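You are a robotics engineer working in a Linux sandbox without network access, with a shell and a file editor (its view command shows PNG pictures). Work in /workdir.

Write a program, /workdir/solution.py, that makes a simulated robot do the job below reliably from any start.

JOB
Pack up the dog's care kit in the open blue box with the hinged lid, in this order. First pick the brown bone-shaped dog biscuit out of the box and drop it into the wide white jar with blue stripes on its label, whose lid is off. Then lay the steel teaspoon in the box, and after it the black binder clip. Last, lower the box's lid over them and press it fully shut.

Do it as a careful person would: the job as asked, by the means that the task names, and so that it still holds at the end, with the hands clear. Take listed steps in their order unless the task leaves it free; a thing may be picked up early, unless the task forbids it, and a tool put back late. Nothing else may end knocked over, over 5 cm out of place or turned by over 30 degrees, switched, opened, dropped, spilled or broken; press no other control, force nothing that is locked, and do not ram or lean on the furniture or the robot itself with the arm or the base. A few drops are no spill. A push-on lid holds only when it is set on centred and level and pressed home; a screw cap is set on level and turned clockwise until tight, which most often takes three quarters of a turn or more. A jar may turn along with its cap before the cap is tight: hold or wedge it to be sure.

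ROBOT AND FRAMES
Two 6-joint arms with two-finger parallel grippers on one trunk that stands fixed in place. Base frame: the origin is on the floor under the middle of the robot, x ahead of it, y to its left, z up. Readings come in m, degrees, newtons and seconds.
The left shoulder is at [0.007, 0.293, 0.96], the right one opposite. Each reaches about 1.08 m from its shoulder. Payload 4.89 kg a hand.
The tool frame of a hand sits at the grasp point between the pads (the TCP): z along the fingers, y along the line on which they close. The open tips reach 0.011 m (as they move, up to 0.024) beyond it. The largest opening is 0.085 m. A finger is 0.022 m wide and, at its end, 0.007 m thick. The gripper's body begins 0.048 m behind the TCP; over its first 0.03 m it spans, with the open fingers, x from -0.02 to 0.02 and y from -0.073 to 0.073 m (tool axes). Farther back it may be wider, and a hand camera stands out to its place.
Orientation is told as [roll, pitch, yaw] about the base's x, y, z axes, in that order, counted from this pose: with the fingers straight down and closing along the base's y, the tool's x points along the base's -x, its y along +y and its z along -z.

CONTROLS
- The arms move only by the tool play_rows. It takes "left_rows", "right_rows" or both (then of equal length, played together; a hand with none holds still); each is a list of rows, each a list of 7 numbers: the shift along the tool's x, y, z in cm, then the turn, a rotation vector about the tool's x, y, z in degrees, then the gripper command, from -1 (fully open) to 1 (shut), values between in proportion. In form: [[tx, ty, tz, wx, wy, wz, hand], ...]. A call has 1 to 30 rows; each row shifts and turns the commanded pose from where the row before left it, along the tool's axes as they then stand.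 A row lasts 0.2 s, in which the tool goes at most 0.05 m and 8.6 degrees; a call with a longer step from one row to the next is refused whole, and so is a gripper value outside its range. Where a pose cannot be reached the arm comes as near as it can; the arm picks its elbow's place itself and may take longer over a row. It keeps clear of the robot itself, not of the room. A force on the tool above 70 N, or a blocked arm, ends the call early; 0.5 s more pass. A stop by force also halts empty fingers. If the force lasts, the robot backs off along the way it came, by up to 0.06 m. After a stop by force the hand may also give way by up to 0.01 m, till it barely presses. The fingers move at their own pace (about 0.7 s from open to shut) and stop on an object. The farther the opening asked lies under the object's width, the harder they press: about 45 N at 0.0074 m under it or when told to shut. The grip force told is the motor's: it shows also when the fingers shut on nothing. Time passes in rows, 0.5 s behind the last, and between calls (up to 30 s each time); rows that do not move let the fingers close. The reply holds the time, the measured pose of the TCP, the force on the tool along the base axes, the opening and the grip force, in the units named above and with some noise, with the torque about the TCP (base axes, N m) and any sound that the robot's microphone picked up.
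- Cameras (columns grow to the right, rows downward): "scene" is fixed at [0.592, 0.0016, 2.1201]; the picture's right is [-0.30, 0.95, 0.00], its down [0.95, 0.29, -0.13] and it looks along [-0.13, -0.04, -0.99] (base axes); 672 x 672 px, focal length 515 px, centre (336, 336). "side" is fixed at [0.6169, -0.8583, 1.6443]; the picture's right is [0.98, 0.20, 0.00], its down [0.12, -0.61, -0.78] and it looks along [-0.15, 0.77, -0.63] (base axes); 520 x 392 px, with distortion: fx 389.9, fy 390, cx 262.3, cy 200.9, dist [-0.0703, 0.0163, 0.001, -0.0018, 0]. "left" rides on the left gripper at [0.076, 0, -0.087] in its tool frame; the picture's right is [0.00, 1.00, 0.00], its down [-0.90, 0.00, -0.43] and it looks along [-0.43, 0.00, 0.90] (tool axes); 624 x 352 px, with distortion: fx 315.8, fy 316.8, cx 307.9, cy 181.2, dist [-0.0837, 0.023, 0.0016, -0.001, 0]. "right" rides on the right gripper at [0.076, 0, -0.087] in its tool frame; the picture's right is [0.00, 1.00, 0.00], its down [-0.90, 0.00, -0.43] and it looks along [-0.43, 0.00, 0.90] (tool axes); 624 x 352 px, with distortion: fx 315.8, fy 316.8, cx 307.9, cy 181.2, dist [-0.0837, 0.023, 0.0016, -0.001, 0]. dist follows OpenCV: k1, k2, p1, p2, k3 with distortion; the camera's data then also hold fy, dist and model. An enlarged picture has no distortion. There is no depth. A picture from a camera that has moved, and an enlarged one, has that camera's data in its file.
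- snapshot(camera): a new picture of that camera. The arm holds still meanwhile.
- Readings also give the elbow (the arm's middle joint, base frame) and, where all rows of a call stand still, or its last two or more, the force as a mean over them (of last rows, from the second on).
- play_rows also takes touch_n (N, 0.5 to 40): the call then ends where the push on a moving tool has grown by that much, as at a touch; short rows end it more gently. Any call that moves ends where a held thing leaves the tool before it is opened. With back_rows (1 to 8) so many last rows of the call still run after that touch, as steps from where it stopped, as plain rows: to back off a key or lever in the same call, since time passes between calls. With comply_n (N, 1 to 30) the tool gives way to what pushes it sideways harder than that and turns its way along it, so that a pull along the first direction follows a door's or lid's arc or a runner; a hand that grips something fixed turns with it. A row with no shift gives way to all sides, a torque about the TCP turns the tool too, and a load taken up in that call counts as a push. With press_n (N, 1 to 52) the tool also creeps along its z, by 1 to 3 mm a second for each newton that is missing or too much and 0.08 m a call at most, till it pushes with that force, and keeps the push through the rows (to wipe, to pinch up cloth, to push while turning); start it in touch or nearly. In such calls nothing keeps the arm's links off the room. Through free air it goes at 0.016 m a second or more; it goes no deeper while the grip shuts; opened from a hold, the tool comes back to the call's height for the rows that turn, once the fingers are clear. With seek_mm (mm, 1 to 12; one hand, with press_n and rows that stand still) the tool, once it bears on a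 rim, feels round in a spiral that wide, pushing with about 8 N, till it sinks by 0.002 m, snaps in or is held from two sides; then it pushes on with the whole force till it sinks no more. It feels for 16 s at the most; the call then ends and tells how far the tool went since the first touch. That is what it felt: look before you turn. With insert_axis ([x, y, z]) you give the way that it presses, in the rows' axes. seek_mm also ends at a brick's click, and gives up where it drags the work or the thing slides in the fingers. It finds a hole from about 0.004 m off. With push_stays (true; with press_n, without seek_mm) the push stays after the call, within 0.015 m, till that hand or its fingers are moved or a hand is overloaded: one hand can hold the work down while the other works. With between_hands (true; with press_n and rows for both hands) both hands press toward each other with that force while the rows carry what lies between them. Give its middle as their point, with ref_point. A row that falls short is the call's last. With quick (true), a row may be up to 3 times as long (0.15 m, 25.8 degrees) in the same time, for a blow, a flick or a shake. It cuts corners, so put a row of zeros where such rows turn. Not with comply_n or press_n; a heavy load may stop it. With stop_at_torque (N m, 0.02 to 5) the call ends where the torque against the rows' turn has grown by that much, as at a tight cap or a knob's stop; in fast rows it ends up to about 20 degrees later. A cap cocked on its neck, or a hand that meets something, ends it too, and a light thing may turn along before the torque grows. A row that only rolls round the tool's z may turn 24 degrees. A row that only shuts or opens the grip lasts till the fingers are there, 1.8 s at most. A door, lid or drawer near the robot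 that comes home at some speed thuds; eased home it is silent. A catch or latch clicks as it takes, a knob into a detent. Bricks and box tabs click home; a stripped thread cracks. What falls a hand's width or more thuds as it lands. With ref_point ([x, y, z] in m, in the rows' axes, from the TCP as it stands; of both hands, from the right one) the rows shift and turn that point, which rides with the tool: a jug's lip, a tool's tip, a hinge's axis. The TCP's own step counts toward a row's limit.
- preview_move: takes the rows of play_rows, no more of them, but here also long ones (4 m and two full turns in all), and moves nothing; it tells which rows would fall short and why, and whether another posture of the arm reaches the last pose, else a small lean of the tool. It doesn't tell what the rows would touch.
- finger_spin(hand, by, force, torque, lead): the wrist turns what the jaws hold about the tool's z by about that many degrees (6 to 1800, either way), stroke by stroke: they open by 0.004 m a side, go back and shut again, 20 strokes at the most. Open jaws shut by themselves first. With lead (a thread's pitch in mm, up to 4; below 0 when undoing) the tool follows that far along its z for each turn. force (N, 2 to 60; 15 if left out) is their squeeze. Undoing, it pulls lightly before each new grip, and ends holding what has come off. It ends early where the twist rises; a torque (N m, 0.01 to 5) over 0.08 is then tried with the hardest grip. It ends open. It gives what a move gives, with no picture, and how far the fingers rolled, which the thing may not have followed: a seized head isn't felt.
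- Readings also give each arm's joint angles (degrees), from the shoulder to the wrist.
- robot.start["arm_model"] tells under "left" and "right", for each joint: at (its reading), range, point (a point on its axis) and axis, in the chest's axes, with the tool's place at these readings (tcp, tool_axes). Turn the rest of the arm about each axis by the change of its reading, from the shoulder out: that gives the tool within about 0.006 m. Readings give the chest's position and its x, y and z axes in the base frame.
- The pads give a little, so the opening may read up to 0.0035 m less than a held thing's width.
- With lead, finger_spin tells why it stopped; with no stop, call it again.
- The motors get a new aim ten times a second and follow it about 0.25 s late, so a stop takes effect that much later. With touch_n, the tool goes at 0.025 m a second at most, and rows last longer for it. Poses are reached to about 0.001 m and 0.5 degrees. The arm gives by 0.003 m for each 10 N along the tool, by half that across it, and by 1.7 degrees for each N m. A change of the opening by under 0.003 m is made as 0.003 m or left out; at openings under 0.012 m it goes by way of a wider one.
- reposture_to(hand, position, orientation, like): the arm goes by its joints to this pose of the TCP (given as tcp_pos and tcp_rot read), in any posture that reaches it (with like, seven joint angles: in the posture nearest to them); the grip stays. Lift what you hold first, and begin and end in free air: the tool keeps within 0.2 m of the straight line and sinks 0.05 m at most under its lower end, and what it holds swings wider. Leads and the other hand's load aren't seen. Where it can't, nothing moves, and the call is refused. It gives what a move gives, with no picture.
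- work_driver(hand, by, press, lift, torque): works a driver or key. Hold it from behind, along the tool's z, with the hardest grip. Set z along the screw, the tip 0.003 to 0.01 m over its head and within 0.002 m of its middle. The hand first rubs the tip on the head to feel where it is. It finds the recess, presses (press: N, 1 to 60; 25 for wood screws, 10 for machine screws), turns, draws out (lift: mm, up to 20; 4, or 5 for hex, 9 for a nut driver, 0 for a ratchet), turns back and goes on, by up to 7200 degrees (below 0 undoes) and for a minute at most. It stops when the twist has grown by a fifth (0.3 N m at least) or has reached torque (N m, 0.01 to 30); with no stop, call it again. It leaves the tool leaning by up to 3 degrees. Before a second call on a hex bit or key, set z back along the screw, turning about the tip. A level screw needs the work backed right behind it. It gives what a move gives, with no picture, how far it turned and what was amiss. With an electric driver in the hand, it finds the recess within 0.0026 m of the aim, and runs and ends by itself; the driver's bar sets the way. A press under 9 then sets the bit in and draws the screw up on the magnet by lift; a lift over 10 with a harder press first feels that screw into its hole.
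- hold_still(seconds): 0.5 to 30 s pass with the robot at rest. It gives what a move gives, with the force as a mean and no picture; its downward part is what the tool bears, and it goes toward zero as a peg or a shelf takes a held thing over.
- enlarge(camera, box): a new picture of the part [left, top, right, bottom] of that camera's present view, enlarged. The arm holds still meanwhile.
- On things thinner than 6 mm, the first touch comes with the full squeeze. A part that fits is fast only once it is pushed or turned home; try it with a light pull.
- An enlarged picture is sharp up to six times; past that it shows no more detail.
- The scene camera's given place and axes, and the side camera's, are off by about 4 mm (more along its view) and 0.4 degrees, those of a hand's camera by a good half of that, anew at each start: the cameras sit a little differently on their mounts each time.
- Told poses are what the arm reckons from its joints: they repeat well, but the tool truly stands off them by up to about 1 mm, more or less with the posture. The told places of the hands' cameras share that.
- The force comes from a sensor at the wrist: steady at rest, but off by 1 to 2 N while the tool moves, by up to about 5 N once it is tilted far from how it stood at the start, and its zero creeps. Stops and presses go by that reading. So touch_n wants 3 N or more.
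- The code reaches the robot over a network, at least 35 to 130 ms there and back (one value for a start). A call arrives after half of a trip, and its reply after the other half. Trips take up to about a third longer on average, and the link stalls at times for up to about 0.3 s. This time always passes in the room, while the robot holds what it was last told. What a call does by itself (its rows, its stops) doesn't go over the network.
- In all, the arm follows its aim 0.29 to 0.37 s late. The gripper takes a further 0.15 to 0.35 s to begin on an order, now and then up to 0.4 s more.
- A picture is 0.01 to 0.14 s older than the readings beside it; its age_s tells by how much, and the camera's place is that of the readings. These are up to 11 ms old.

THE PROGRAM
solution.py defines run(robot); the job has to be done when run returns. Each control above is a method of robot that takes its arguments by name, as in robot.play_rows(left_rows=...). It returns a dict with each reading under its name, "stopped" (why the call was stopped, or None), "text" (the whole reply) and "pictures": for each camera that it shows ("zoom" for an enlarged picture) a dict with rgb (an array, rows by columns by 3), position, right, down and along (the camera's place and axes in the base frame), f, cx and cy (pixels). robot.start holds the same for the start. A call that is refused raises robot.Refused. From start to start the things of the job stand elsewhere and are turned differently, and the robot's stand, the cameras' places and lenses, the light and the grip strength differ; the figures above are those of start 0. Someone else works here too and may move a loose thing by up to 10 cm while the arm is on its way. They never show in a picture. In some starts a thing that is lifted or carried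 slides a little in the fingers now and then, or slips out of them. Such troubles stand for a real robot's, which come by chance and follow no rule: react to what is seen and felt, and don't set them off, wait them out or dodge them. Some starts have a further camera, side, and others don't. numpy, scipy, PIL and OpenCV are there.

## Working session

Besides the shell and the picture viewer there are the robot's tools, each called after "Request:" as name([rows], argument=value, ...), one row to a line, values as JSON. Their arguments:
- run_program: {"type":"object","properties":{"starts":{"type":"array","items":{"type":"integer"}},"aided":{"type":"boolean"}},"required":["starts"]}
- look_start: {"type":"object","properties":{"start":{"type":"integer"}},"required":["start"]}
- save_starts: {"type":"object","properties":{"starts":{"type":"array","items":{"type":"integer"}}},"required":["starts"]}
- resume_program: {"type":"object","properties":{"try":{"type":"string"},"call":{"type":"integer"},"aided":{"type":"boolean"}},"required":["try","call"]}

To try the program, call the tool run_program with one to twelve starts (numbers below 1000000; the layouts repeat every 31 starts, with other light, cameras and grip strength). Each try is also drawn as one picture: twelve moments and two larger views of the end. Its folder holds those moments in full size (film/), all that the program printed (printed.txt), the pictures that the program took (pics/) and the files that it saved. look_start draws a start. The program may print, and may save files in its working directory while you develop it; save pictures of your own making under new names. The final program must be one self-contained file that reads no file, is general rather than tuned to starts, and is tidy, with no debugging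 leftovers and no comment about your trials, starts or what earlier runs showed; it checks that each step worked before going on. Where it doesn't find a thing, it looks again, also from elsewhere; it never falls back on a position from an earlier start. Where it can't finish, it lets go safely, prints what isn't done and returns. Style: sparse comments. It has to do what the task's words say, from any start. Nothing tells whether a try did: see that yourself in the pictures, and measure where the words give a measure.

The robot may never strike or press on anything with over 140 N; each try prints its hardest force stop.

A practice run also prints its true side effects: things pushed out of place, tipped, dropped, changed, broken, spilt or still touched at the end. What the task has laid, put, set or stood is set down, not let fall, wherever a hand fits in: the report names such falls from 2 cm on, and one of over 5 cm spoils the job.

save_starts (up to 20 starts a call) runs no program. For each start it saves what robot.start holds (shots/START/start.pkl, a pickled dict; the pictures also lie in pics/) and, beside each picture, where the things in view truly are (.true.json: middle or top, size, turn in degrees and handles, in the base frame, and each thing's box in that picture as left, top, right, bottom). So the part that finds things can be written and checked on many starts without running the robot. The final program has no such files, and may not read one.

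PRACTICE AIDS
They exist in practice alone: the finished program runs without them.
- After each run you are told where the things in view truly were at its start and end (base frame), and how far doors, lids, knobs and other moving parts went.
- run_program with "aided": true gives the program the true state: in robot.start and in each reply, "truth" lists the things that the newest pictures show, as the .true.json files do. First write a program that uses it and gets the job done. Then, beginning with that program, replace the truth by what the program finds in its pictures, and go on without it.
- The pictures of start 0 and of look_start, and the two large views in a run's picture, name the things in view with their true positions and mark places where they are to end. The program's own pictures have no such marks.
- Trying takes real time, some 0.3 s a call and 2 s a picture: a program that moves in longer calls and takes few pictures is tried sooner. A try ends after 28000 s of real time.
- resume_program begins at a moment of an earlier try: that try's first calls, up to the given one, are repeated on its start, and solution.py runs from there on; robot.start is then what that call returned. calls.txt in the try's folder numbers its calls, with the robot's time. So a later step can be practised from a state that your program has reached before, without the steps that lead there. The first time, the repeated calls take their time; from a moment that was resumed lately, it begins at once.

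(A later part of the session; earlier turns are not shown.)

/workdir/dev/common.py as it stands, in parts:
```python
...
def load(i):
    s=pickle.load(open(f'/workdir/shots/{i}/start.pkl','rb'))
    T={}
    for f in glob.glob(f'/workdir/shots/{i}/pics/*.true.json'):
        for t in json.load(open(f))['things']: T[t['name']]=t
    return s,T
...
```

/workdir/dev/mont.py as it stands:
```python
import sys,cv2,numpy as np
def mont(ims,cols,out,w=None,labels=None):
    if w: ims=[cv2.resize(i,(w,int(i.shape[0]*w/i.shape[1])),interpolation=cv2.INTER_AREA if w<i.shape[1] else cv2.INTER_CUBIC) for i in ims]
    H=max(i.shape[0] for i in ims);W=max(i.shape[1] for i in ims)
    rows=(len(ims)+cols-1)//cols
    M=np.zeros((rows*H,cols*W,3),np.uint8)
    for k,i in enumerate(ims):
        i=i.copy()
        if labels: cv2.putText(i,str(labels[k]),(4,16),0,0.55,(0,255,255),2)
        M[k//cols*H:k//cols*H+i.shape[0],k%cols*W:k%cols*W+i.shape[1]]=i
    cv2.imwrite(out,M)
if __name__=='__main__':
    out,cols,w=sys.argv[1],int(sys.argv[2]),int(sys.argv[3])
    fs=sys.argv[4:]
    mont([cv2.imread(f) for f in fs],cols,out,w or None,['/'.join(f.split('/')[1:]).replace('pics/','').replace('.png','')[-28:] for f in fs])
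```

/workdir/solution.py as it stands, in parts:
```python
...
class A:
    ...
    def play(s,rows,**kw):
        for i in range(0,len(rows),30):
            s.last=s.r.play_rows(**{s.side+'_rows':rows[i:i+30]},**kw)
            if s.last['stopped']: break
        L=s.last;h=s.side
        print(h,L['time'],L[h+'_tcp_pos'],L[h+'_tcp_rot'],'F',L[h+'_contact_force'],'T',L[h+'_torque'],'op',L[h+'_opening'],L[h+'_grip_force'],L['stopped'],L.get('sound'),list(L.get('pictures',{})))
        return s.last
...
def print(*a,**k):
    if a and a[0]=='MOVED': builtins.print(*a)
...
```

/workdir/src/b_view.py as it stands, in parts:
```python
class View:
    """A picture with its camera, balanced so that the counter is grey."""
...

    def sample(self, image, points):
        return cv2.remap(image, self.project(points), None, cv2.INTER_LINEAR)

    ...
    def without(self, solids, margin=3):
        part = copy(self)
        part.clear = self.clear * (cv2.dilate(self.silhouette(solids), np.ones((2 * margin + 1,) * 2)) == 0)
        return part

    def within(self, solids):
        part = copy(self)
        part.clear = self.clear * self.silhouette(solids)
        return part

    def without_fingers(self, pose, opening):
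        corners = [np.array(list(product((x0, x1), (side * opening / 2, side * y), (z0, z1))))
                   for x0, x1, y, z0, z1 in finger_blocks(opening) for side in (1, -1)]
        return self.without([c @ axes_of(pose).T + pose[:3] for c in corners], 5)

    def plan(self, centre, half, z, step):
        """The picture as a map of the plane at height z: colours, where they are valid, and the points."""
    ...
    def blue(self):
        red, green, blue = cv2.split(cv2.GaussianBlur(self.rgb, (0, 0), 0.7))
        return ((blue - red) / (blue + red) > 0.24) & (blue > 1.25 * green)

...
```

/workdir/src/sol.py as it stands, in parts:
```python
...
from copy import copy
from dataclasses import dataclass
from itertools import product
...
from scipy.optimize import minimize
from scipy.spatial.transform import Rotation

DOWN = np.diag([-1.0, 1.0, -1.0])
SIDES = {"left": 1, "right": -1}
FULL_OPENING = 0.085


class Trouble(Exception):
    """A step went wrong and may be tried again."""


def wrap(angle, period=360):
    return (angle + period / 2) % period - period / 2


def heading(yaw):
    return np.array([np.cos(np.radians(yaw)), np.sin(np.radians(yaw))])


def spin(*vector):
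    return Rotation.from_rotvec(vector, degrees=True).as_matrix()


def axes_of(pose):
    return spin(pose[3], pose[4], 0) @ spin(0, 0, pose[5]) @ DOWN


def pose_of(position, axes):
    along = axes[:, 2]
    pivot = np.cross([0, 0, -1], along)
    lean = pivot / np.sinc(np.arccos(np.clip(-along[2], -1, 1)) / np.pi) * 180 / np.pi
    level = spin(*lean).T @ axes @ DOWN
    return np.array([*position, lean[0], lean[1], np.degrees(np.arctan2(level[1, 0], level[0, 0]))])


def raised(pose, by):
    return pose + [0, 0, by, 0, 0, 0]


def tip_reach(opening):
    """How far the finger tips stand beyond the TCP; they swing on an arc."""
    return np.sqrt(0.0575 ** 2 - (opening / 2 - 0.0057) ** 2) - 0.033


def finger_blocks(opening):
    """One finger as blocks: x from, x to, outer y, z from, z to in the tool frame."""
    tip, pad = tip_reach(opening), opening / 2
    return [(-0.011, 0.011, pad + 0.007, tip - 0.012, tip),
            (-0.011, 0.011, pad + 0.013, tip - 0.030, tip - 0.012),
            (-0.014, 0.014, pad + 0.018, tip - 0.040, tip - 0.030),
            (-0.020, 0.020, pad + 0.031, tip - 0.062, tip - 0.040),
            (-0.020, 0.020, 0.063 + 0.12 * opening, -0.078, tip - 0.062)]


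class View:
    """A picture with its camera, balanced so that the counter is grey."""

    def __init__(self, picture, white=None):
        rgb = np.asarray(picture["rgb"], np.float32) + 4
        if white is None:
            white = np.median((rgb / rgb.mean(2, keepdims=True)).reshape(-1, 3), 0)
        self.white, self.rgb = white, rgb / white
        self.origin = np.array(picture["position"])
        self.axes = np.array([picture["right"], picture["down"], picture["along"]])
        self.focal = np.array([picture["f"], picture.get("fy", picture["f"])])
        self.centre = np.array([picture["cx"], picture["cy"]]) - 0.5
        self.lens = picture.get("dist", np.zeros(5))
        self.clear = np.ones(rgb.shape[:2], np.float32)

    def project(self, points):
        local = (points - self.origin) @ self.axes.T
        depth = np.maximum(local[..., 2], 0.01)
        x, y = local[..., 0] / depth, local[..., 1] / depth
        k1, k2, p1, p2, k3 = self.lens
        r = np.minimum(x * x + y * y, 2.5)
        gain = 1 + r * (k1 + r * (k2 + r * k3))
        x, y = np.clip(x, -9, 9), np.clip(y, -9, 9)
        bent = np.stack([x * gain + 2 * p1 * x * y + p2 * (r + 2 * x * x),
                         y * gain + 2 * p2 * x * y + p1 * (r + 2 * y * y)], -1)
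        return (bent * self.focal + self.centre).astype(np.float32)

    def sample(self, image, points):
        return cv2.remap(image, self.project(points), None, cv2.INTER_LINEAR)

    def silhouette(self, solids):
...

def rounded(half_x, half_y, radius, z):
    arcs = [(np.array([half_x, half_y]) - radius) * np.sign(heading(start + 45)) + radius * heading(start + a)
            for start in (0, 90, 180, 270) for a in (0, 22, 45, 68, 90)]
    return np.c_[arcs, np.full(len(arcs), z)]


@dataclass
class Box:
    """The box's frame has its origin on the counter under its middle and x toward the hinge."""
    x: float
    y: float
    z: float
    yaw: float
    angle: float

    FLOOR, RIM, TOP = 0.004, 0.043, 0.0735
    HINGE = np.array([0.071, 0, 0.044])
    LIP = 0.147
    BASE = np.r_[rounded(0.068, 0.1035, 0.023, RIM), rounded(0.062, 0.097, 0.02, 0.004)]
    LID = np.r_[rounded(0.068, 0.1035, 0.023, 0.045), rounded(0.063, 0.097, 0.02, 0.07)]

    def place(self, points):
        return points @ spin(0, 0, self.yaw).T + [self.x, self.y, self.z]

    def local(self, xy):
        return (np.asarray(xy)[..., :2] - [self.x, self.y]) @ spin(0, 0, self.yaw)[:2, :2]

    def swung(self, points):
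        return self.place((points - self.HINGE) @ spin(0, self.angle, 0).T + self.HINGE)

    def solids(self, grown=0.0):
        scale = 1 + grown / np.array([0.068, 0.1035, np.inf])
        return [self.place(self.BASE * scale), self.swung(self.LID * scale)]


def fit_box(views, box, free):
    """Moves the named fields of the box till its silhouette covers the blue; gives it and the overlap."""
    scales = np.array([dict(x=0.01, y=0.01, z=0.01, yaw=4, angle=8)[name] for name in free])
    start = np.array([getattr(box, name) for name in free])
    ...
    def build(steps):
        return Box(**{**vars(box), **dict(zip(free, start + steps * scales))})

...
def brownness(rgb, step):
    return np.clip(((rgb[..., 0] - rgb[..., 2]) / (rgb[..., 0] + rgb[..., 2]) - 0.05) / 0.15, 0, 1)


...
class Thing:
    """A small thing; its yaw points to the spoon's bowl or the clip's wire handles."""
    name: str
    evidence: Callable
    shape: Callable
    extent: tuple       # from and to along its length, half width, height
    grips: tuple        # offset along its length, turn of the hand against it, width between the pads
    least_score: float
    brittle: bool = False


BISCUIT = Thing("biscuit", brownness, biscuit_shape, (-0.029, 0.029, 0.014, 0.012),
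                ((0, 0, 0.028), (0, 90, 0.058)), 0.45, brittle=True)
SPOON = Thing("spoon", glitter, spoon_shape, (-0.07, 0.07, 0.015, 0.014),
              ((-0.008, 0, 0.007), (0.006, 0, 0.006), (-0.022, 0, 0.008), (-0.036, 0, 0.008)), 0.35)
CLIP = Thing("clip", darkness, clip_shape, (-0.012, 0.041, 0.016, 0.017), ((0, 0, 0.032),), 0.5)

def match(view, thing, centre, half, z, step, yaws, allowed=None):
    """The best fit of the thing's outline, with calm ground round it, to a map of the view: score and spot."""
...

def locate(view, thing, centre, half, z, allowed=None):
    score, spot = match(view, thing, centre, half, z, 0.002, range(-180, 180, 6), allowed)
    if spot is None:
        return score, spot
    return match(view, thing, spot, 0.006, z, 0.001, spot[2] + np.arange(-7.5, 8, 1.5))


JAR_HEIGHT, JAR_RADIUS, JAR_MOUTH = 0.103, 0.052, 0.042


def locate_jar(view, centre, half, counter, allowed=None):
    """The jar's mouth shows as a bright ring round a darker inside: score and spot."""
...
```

View /tmp/a.png

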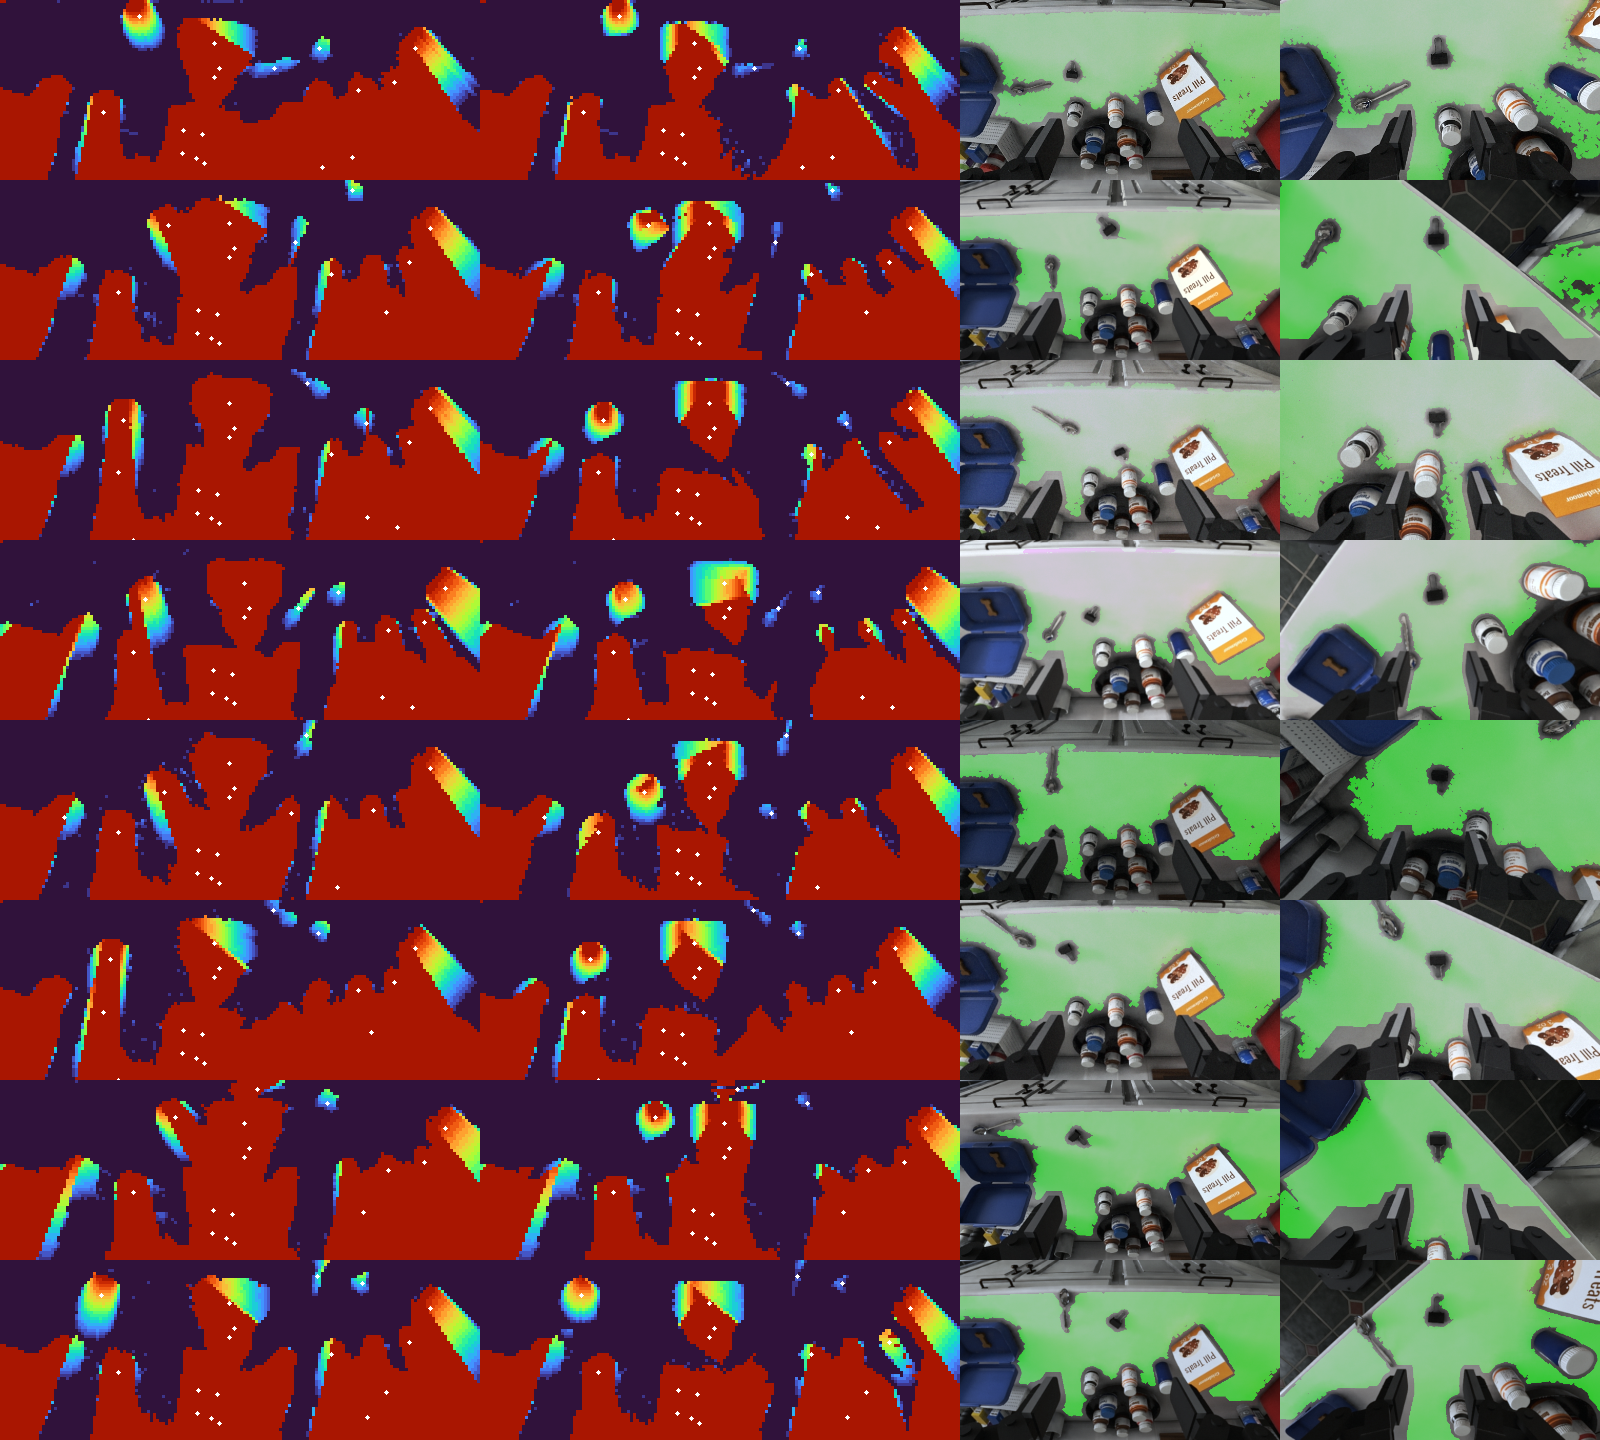

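```bash
cd /workdir; ls pics | head; python3 - <<'E'
import cv2,glob,sys
sys.path.insert(0,'dev')
from mont import mont
fs=['runs/007_start0/pics/%s_side.png'%k for k in ('102','108','115')]+sorted(glob.glob('runs/007_start0/film/*'))[:0]
mont([cv2.imread(f)[0:300,100:420] for f in fs],3,'/tmp/a.png',640)
E
cat runs/007_start0/printed.txt | grep -n "click\|heard" | head -3 | cut -c1-400; grep -n "drop\|left the tool" runs/*/printed.txt | head -3 | cut -c1-300
```

```text
85:15 ['heard: click'] -0.0
runs/004_start2/printed.txt:4:right 6.4 [0.6197, -0.0403, 0.9449] [-0.3, 0.0, -0.4] F [-0.2, -0.3, 0.0] T [0.04, -0.03, -0.01] op 0.0212 0.0 stopped in row 1 (right hand): the held thing left the tool; the commanded pose is now the measured one None []
runs/005_start3/printed.txt:19:right 35.4 [0.6201, 0.0101, 0.9435] [0.0, 0.0, 0.0] F [0.1, -0.8, -0.5] T [0.11, 0.0, 0.01] op 0.0217 0.0 stopped in row 1 (right hand): the held thing left the tool; the commanded pose is now the measured one None []
runs/005_start3/printed.txt:31:(0.0241, 0.0217, 0.0, 0.0239, 0.0, 'stopped in row 1 (right hand): the held thing left the tool; the commanded pose is now the measured one', [0.1, -0.8, -0.5])
```

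View /tmp/a.png

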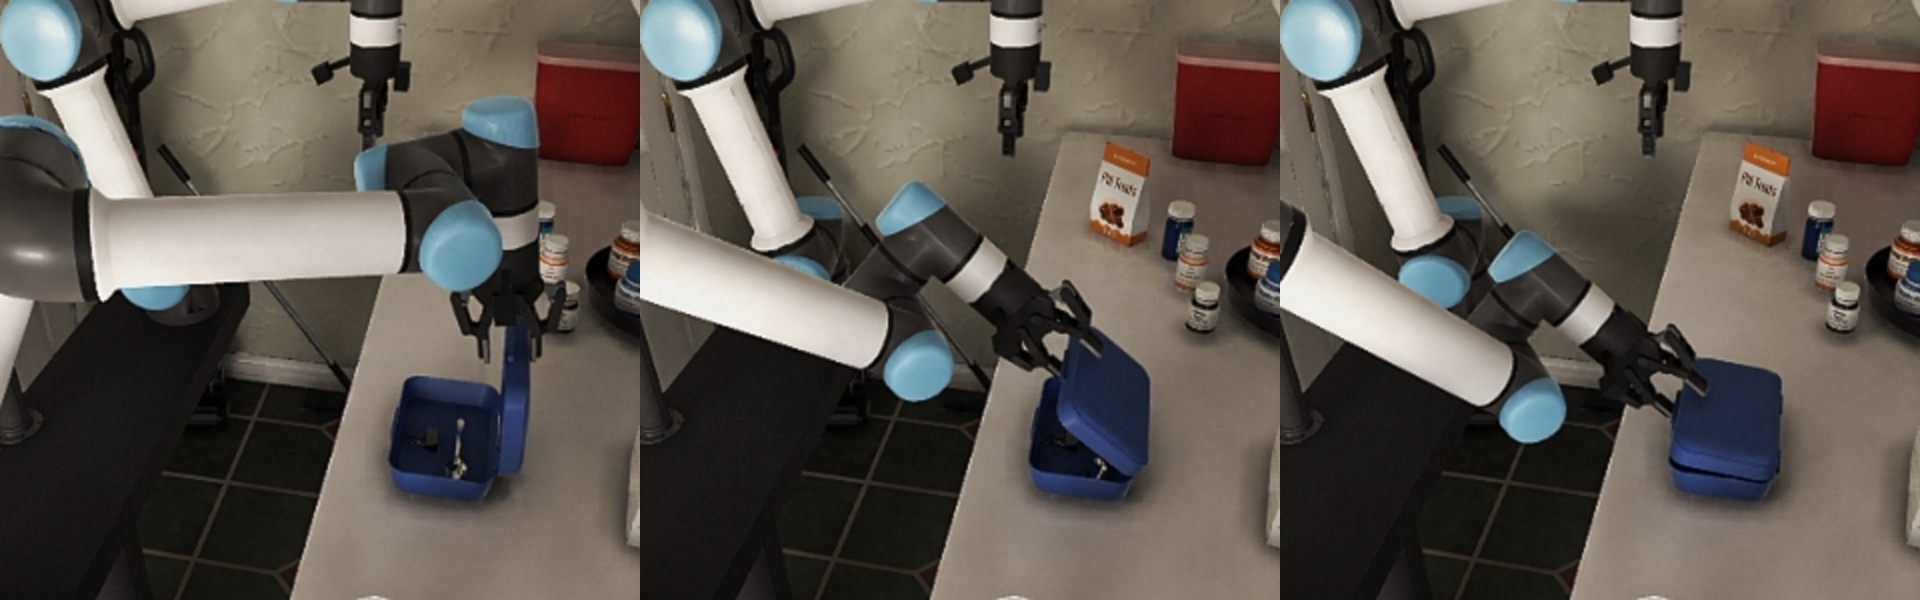

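```bash
cd /workdir; python3 - <<'E'
s=open('src/a_geom.py').read()
a=s.index('def finger_blocks')
s=s[:a]+'''def finger_blocks(opening):
    """The fingers as blocks in the tool frame: x from, x to, half width in y, z from, z to."""
    tip, pad = tip_reach(opening), opening / 2
    return [(-0.011, 0.011, pad + 0.007, tip - 0.012, tip),
            (-0.011, 0.011, pad + 0.013, tip - 0.031, tip - 0.012),
            (-0.014, 0.014, pad + 0.019, tip - 0.042, tip - 0.031),
            (-0.020, 0.020, pad + 0.031, tip - 0.062, tip - 0.042),
            (-0.020, 0.020, 0.063 + 0.12 * opening, -0.078, tip - 0.062)]


WRIST_BLOCKS = [(-0.066, 0.094, 0.025, -0.13, -0.078), (-0.04, 0.04, 0.04, -0.14, -0.07),
                (-0.048, 0.048, 0.048, -0.3, -0.14)]


def block_gap(points, blocks):
    """The least signed distance between any of the points and any of the blocks."""
    x0, x1, half, z0, z1 = np.float32(blocks).T[..., None]
    x, y, z = np.float32(points).T
    beyond = np.array([np.maximum(x0 - x, x - x1), np.abs(y) - half, np.maximum(z0 - z, z - z1)])
    gaps = np.sqrt(np.sum(np.maximum(beyond, 0) ** 2, 0)) + np.minimum(beyond.max(0), 0)
    return gaps.min(initial=1.0)


def along_way(poses, step, turn=8):
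    """Poses on the straight legs between the given ones, no farther apart than step and turn."""
    result = []
    for a, b in zip(poses, poses[1:]):
        count = max(np.linalg.norm(b[:3] - a[:3]) / step, np.linalg.norm(b[3:] - a[3:]) / turn)
        result += list(np.linspace(a, b, int(np.ceil(count)) + 1)[1:])
    return result


def cheapest(options, penalty):
    """Of (cost, option) pairs, the option with the least cost plus penalty, and its penalty."""
    best = (np.inf, None, np.inf)
    for cost, option in sorted(options, key=lambda pair: pair[0]):
        if cost >= best[0]:
            break
        extra = 0
        for part in penalty(option):
            extra += part
            if cost + extra >= best[0]:
                break
        else:
            best = (cost + extra, option, extra)
    return best[1:]
'''
s=s.replace('from scipy.spatial.transform','from scipy.spatial import cKDTree\nfrom scipy.spatial.transform').replace('import dataclass','import dataclass, replace')
open('src/a_geom.py','w').write(s)

s=open('src/b_view.py').read()
s=s.replace('''    def sample(self''','''    def sees(self, point):
        return self.sample(self.clear, np.array([[point]]))[0, 0] > 0.5

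    def sample(self''')
s=s.replace('''    def sample(self, image''','''    def ray(self, pixel):
        direction = np.array([*(pixel - self.centre) / self.focal, 1]) @ self.axes
        return direction / np.linalg.norm(direction)

    def sample(self, image''')
open('src/b_view.py','w').write(s)

s=open('src/c_box.py').read()
a=s.index('def rounded');b=s.index('@dataclass')
s=s[:a]+'''def rounded(half_x, half_y, radius, z):
    """Evenly spaced points on a level rectangle with round corners."""
    loop = np.array([(np.array([half_x, half_y]) - radius) * np.sign(heading(start + 45)) + radius * heading(start + a)
                     for start in range(0, 361, 90) for a in range(0, 91, 10)][:41])
    run = np.r_[0, np.cumsum(np.linalg.norm(np.diff(loop, axis=0), axis=1))]
    stations = np.linspace(0, run[-1], 110, endpoint=False)
    return np.c_[np.interp(stations, run, loop[:, 0]), np.interp(stations, run, loop[:, 1]), np.full(110, z)]


def lofted(lower, upper, count):
    return np.linspace(lower, upper, count).reshape(-1, 3)


'''+s[b:]
s=s.replace('''    BASE = np.r_[rounded(0.068, 0.1035, 0.023, RIM), rounded(0.062, 0.097, 0.02, 0.004)]
    LID = np.r_[rounded(0.068, 0.1035, 0.023, 0.045), rounded(0.063, 0.097, 0.02, 0.07)]
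''','''    BASE = lofted(rounded(0.062, 0.097, 0.02, 0.004), rounded(0.068, 0.1035, 0.023, RIM), 6)
    LINING = lofted(rounded(0.058, 0.094, 0.018, 0.008), rounded(0.065, 0.1005, 0.02, RIM), 6)
    LID = lofted(rounded(0.068, 0.1035, 0.023, 0.045), rounded(0.063, 0.097, 0.02, 0.07), 4)
    LID_PLATE = np.mgrid[-0.055:0.06:0.01, -0.09:0.095:0.01, 0.068:0.069].reshape(3, -1).T
    TAB = np.mgrid[-0.076:-0.07:0.01, -0.03:0.035:0.006, 0.038:0.045:0.006].reshape(3, -1).T
''')
s=s.replace('''    def swung(self''','''    def contains(self, xy):
        return np.all(np.abs(self.local(xy)) < [0.066, 0.102], -1)

    def swung(self''')
s=s.replace('''        return [self.place(self.BASE * scale), self.swung(self.LID * scale)]
''','''        return [self.place(self.BASE * scale), self.swung(self.LID * scale)]

    def surface(self):
        return np.r_[self.place(np.r_[self.BASE, self.LINING, self.TAB]),
                     self.swung(np.r_[self.LID, self.LID_PLATE, self.TAB])]
''')
s=s.replace('Box(**{**vars(box), **dict(zip(free, start + steps * scales))})','replace(box, **dict(zip(free, start + steps * scales)))')
s+='''

def discover_box(views):
    """Finds the box with nothing known, from where the lines of sight to the largest blue patches meet."""
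    normal, target, useful = np.zeros((3, 3)), np.zeros(3), []
    for view in views:
        patches, count = ndimage.label(ndimage.binary_closing(view.blue(), iterations=3))
        sizes = np.bincount(patches.ravel())[1:]
        if count and sizes.max() > 2500:
            ray = view.ray(np.argwhere(patches == sizes.argmax() + 1).mean(0)[::-1])
            across = np.eye(3) - np.outer(ray, ray)
            normal, target, useful = normal + across, target + across @ view.origin, useful + [view]
    if len(useful) < 2:
        return None
    middle = np.linalg.lstsq(normal, target, rcond=None)[0]
    for yaw in (0, 45, -45, 90, -90):
        box = Box(*middle[:2] - 0.04 * heading(yaw), middle[2] - 0.06, yaw, 100)
        for _ in range(2):
            box, overlap = fit_box(useful, box, ("x", "y", "z", "yaw", "angle"))
        if overlap > 0.88:
            return box
    return None
'''
open('src/c_box.py','w').write(s)

s=open('src/d_things.py').read()
s=s.replace('''    least_score: float
    brittle: bool = False
''','''    brittle: bool = False

    def footprint(self, spot):
        a, b = np.mgrid[-0.07:0.071:0.004, -0.016:0.017:0.004].reshape(2, -1)
        inside = np.min([d for d, _ in self.shape(a, b)], 0) <= 0
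        return spot[:2] + np.outer(a[inside], heading(spot[2])) + np.outer(b[inside], heading(spot[2] + 90))
''').replace(", 0.45, brittle=True)",", brittle=True)").replace("0.008)), 0.35)","0.008)))").replace("0.032),), 0.5)","0.032),))")
s=s.replace('''def locate(view, thing, centre, half, z, allowed=None):
    score, spot = match(view, thing, centre, half, z, 0.002, range(-180, 180, 6), allowed)
    if spot is None:
        return score, spot
''','''def locate(view, thing, centre, half, z, allowed=None):
    score, spot = match(view, thing, centre, half, z, 0.002, range(-180, 180, 6), allowed)
    if score < 0.15:
        return score, spot
''')
s=s.replace('''JAR_HEIGHT, JAR_RADIUS, JAR_MOUTH = 0.103, 0.052, 0.042
''','''JAR = "jar"
JAR_HEIGHT, JAR_RADIUS = 0.103, 0.052
''')
open('src/d_things.py','w').write(s)
E
cat > src/e_scene.py <<'E'


@dataclass(frozen=True)
class Hold:
    """How the hand stands to a thing: turn is its yaw less the thing's; it leans by pitch and roll."""
    thing: Thing
    offset: float
    turn: float
    width: float
    opening: float
    pitch: float = 0
    roll: float = 0

    def corner(self):
        """How far the lowest corner of a leaning finger hangs under the middle of the tips."""
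        return np.abs(np.sin(np.radians([self.pitch, self.roll]))) @ [0.011, self.opening / 2 + 0.007]

    def pose(self, spot, floor):
        """The hand's pose with its tips on the floor round the thing."""
        yaw = wrap(spot[2] + self.turn)
        lean = spin(0, 0, yaw) @ [self.roll, self.pitch, 0]
        pose = np.array([*spot[:2] + self.offset * heading(spot[2]), floor + self.corner(), *lean[:2], yaw])
        pose[:3] -= axes_of(pose)[:, 2] * tip_reach(self.opening)
        return pose

    def spot(self, pose):
        """Where the held thing is, and the height of its underside."""
        tips = pose[:3] + axes_of(pose)[:, 2] * tip_reach(self.opening)
        yaw = pose[5] - self.turn
        return np.array([*tips[:2] - self.offset * heading(yaw), yaw]), tips[2] - self.corner()


class Scene:
    """What is known of the counter: the box, the spots of the other things, and the space seen to be empty."""

    def __init__(self, box, views):
        self.box, self.spots = box, {}
        ground = np.mgrid[0.2:1.1:0.005, -0.8:0.8:0.01, box.z:box.z + 0.5][..., 0].transpose(1, 2, 0)
        bare = np.max([view.sample(view.bare(), ground) for view in views], 0) > 0.5
        bare = ndimage.binary_opening(bare, np.ones((8, 1)))
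        fronts = ground[bare.argmax(0), 0, 0][bare.any(0)]
        self.edge = min(np.median(fronts) if len(fronts) else np.inf, box.x - 0.07)
        self.cells = np.moveaxis(np.mgrid[self.edge + 0.02:self.edge + 0.6:0.01, -0.8:0.8:0.01,
                                          box.z + 0.01:box.z + 0.195:0.01], 0, -1)
        self.empty = np.zeros(self.cells.shape[:3], bool)
        for view in views:
            self.carve(view)

    def carve(self, view):
        rows = self.cells.reshape(len(self.cells), -1, 3)
        self.empty |= view.sample(view.bare(), rows).reshape(self.empty.shape) > 0.9

    def floor(self, spot):
        return self.box.z + Box.FLOOR * self.box.contains(spot)

    def jar_surface(self):
        ring = rounded(JAR_RADIUS, JAR_RADIUS, JAR_RADIUS, 0)[::3]
        top = ring + [0, 0, JAR_HEIGHT]
        return np.r_[lofted(ring, top, 10), lofted(top * [0.2, 0.2, 1], top, 4)] + [*self.spots[JAR][:2], self.box.z]

    def obstacles(self, but=None):
        """Points on all that is in the way. Where a known thing stands, its model replaces the rough map."""
        known = {None: self.box.surface()}
        for thing, spot in self.spots.items():
            if thing is JAR:
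                known[thing] = self.jar_surface()
            else:
                flat = thing.footprint(spot)
                known[thing] = np.c_[flat, np.full(len(flat), self.floor(spot) + 0.7 * thing.extent[3])]
        columns = self.cells[:, :, 0, :2]
        near = cKDTree(np.concatenate(list(known.values()))[:, :2]).query(columns, distance_upper_bound=0.03)[0]
        filled = np.logical_and.accumulate(~self.empty, 2)
        filled &= (np.isinf(near) & ~self.box.contains(columns) & filled[..., 2])[..., None]
        filled &= ndimage.binary_opening(filled, np.ones((2, 2, 1)))
        skin = filled & ~ndimage.binary_erosion(filled)
        return cKDTree(np.concatenate([self.cells[skin]] + [p for k, p in known.items() if k is None or k is not but]))

    def crowding(self, obstacles, pose, opening, margin, load=None):
        """0 while the hand and its load keep the margin, 1 at a touch, more in a collision."""
        axes = axes_of(pose)
        points = obstacles.data[obstacles.query_ball_point(pose[:3] - 0.06 * axes[:, 2], 0.125 + margin)]
        gap = block_gap((points - pose[:3]) @ axes, finger_blocks(opening) + WRIST_BLOCKS)
        # Wall cupboards hang over the back of a counter, and the wrist stands 0.3 m over the TCP.
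        wrist = pose[:3] - 0.3 * axes[:, 2]
        gaps = [gap, max(self.edge + 0.32 - wrist[0], self.box.z + 0.46 - wrist[2])]
        if load:
            spot, bottom = load.spot(pose)
            gaps.append(0.7 * block_gap((points - [*spot[:2], bottom]) @ spin(0, 0, spot[2]),
                                        [(*load.thing.extent[:3], -0.003, load.thing.extent[3])]))
        return np.sum(np.maximum(1 - np.array(gaps) / margin, 0) ** 3)

    def route(self, start, goal, opening, load):
        """The way from pose to pose that keeps clear, is short, and carries a load low."""
        obstacles = self.obstacles()
        front = min(start[0], goal[0], self.edge + 0.12)
        bends = [[], [(goal[0], start[1])], [(start[0], goal[1])], [(front, start[1]), (front, goal[1])]]
        heights = [*np.arange(min(start[2], goal[2]), self.box.z + 0.28, 0.015), max(start[2], goal[2])]
        ways = [[start, goal]]
        for bend, z in product(bends, heights):
            places = [start[:2], *bend, goal[:2]]
            turns = np.linspace(start[3:], goal[3:], len(places))
            ways.append([start, *(np.array([*xy, z, *t]) for xy, t in zip(places, turns)), goal])

        def length(way):
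            return np.linalg.norm(np.diff(way, axis=0)[:, :3], axis=1).sum()

        return cheapest([(length(way), way) for way in ways], lambda way: (
            self.crowding(obstacles, pose, opening, 0.02, load) for pose in along_way(way, 0.012)))[0][1:]

    def vantage(self, point, yaw, opening, rises=(0.12, 0.17, 0.23), but=None):
        """A clear pose from which the hand's camera sees the point."""
        obstacles, options = self.obstacles(but), []
        for rise, turned, lean in product(rises, (yaw, 0, 45, -45, 90, -90), (0, 12, 24)):
            pose = np.array([*point, 0, -lean, turned])
            pose[:3] -= axes_of(pose)[:, 2] * (rise + 0.02)
            options.append((3 * rise + 0.01 * lean + 0.001 * abs(turned - yaw), pose))
        return cheapest(options, lambda pose: [self.crowding(obstacles, pose, opening, 0.02)])[0]

    def descent(self, obstacles, hold, spot, loaded):
        pose = hold.pose(spot, self.floor(spot))
        for rise in (0, 0.02, 0.045):
            yield self.crowding(obstacles, raised(pose, rise), hold.opening, 0.012, hold if loaded else None) / 2

    def plan_hold(self, thing, spot, yaw):
        """The plainest hold for which the hand fits in, and how tight it is."""
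        obstacles, options = self.obstacles(thing), []
        for (rank, (offset, turn, width)), flip, slack, pitch, roll in product(
                enumerate(thing.grips), (0, 180), (0.017, 0.01), (0, 12, -12, 24, -24), (0, 7, -7, 14, -14)):
            wanted = wrap(spot[2] + turn + flip)
            cost = (0.04 * rank + 0.002 * turn + 0.1 * (slack < 0.017) + 0.004 * abs(pitch) + 0.014 * abs(roll)
                    + 0.0005 * abs(wanted - yaw))
            if abs(wanted) <= MAX_YAW:
                options.append((cost, Hold(thing, offset, turn + flip, width, width + slack, pitch, roll)))
        return cheapest(options, lambda hold: self.descent(obstacles, hold, spot, False))

    def plan_berth(self, hold, yaw):
        """A free spot in the box for the held thing, toward the front so that room is left, and the hold for it."""
        obstacles, options = self.obstacles(), []
        middle = (hold.thing.extent[0] + hold.thing.extent[1]) / 2
        for x, y, turn, roll in product(np.arange(-0.03, 0.031, 0.006), (0, 0.02, -0.02, 0.04, -0.04),
                                        (0, 90, 180, 270), (0, 7, -7)):
            turned = self.box.yaw + turn
            spot = np.array([*self.box.place(np.array([x, y, 0]))[:2] - middle * heading(turned), turned])
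            wanted = wrap(turned + hold.turn)
            cost = 5 * abs(x + 0.03) + 3 * abs(y) + 0.014 * abs(roll) + 0.0005 * abs(wanted - yaw)
            if abs(wanted) <= MAX_YAW and self.box.contains(hold.thing.footprint(spot)).all():
                options.append((cost, (spot, replace(hold, roll=roll, opening=hold.width + 0.009))))
        return cheapest(options, lambda option: self.descent(obstacles, option[1], option[0], True))[0]

    def spot_in(self, view, thing, centre, half, shunned=()):
        """Looks for a thing round centre, on the counter and in the box: score and spot."""
        def allowed(xy):
            fresh = np.all([np.linalg.norm(xy - s[:2], axis=-1) > 0.03 for s in shunned], 0)
            return (xy[..., 0] > self.edge - 0.01) & fresh

        if thing is JAR:
            return locate_jar(view, centre, half, self.box.z, allowed)
        drop = [np.array(list(product((self.edge - 0.12, self.edge + 0.012), (y, y + 0.05), (self.box.z,))))
                for y in np.arange(-0.8, 0.8, 0.05)]
        hidden = self.box.solids(0.007) + drop + ([self.jar_surface()] if JAR in self.spots else [])
        z = self.box.z + thing.extent[3] / 2
        found = [locate(view.without(hidden), thing, centre, half, z, allowed)]
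        inner = np.array([self.box.x, self.box.y])
        if np.all(np.abs(inner - centre[:2]) < np.add(half, 0.1)):
            found.append(locate(view.within(self.box.solids(-0.006)[:1]), thing, inner, 0.1, z + Box.FLOOR, lambda xy: (
                allowed(xy) & self.box.contains(xy) & np.all(np.abs(xy - centre[:2]) <= half, -1))))
        return max(found, key=lambda pair: pair[0])
E
cat > src/f_hand.py <<'E'


class Hand:
    def __init__(self, robot, side):
        self.robot, self.side = robot, side
        self.reading = robot.start
        self.asked = FULL_OPENING
        self.white = None
        self.hold = None
        self.home = np.array([0.42, 0.35 * SIDES[side], 1.27, 0, -15, 0])

    def read(self, name):
        return self.reading[f"{self.side}_{name}"]

    @property
    def pose(self):
        axes = Rotation.from_euler("xyz", self.read("tcp_rot"), degrees=True).as_matrix() @ DOWN
        return pose_of(self.read("tcp_pos"), axes)

    def holding(self):
        return self.read("opening") > 0.003 and self.read("grip_force") > 1.2

    def play(self, steps, **options):
        """Plays rows with the present grip; tells whether a touch ended them."""
        rows = [[*map(float, step), 1 - 2 * self.asked / FULL_OPENING] for step in steps]
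        for first in range(0, len(rows), 30):
            try:
                self.reading = self.robot.play_rows(**{f"{self.side}_rows": rows[first:first + 30]}, **options)
            except self.robot.Refused as refusal:
                raise Trouble(f"a move was refused: {refusal}")
            stopped = self.reading["stopped"]
            if self.hold and not self.holding():
                lost, self.hold = self.hold, None
                raise Slip(lost.thing, lost.spot(self.pose)[0])
            if stopped and "as much as was asked" not in stopped:
                raise Trouble(stopped)
            if stopped:
                return True
        return False

    def move(self, poses, step=0.04, **options):
        way = [self.pose]
        way += along_way(way + list(poses), step)
        touched = self.play([[*100 * (b[:3] - a[:3]) @ axes_of(a),
                              *Rotation.from_matrix(axes_of(a).T @ axes_of(b)).as_rotvec(degrees=True)]
                             for a, b in zip(way, way[1:])], **options)
        if not touched and np.linalg.norm(self.pose[:3] - way[-1][:3]) > 0.02:
            raise Trouble("the hand fell short of its goal")
        return touched

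    def feel_to(self, pose, beyond, force=3.5):
        """Goes down to a pose and on by beyond, slowly at the end, till it touches; tells whether it did."""
        return (self.move([raised(pose, 0.018)], 0.005, touch_n=force)
                or self.move([raised(pose, -beyond)], 0.002, touch_n=force))

    def rise(self, by, step=0.01):
        self.move([raised(self.pose, by)], step)

    def grip(self, opening):
        self.asked = float(np.clip(opening, 0, FULL_OPENING))
        self.play([np.zeros(6)])

    def release(self, opening):
        self.hold = None
        self.grip(opening)

    def close_on(self, hold):
        """A brittle thing is squeezed only a little under its width, harder only if it bears too lightly."""
        for under in (0.002, 0.003, 0.004) if hold.thing.brittle else (hold.width,):
            if self.asked < hold.width:
                self.grip(hold.width + 0.005)
            self.grip(hold.width - under)
            self.play(np.zeros((3, 6)))
            if self.read("grip_force") > 4.5:
                break
        if not self.holding():
            self.grip(hold.opening)
            raise Trouble(f"the fingers closed beside the {hold.thing.name}")
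        self.hold = replace(hold, opening=self.read("opening"))

    def look(self):
        self.reading = self.robot.snapshot(camera=self.side)
        view = View(self.reading["pictures"][self.side], self.white)
        self.white = view.white
        return view.without_fingers(self.pose, self.read("opening"))
E
cat > src/g_job.py <<'E'


class Job:
    def __init__(self, robot):
        self.robot = robot
        self.hands = {side: Hand(robot, side) for side in SIDES}
        self.scene = None
        self.shunned = []

    def hand_for(self, spot):
        """The hand on the spot's side of the box; the other one makes way."""
        busy = [hand for hand in self.hands.values() if hand.hold]
        return busy[0] if busy else self.hands["left" if spot[1] > self.scene.box.y - 0.12 else "right"]

    def travel(self, hand, goal, opening=None):
        for other in self.hands.values():
            if other is not hand and goal is not hand.home and not other.hold:
                self.travel(other, other.home)
        if np.allclose(hand.pose, goal, atol=[0.0012] * 3 + [1] * 3) and opening in (None, hand.asked):
            return
        if opening is not None and opening < hand.asked:
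            hand.grip(opening)
        way = self.scene.route(hand.pose, goal, hand.read("opening"), hand.hold) if self.scene else [goal]
        hand.move(way, 0.025 if hand.hold else 0.04)
        if opening is not None and opening > hand.asked:
            hand.grip(opening)

    def look(self, hand):
        view = hand.look()
        if self.scene:
            self.scene.carve(view)
        return view

    def lookouts(self, hand):
        """Views of the counter from more and more places."""
        other = self.hands["right" if hand.side == "left" else "left"]
        self.travel(hand, hand.home)
        yield self.look(hand)
        yield View(self.robot.snapshot(camera="scene")["pictures"]["scene"])
        for looker in (hand, other):
            side = SIDES[looker.side]
            for x, y, yaw in ((0.46, 0.08, 0), (0.56, 0.25, 0), (0.5, 0.55, 0), (0.56, 0.1, -60), (0.56, 0.3, 70)):
                self.travel(looker, np.array([x, side * y, 1.23, 0, -18, side * yaw]))
                yield self.look(looker)

    def survey(self):
        views = []
        for inward in (0, 0.15, 0.25, -0.15):
            for hand in self.hands.values():
                self.travel(hand, hand.home - [0, inward * SIDES[hand.side], 0, 0, 0, 0] if inward else hand.home)
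                views.append(self.look(hand))
            box = discover_box(views[-2:])
            if box and self.scene:
                self.scene.box = replace(box, z=self.scene.box.z)
            elif box:
                self.scene = Scene(box, views)
            if box:
                return
        raise Trouble("the blue box was not found")

    def refit_box(self, views, free=("x", "y", "yaw")):
        box, overlap = fit_box(views, self.scene.box, free)
        shift = np.hypot(box.x - self.scene.box.x, box.y - self.scene.box.y)
        if overlap < 0.8:
            self.survey()
            raise Trouble("the box was not where it had been")
        self.scene.box = box
        return shift < 0.01

    def search(self, thing, hand):
        """A thing counts as found where two views agree on it."""
        scene, views, candidates, best = self.scene, [], [], (0, None)
        scene.spots.pop(thing, None)
        for view in self.lookouts(hand):
            views.append(view)
            score, spot = scene.spot_in(view, thing, np.array([scene.edge + 0.2, 0]), (0.21, 0.7), self.shunned)
            if score > 0.3:
                candidates.append((spot, {len(views) - 1: score}))
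            for spot, scores in candidates:
                for index in set(range(len(views))) - set(scores):
                    scores[index] = scene.spot_in(views[index], thing, spot, 0.016)[0]
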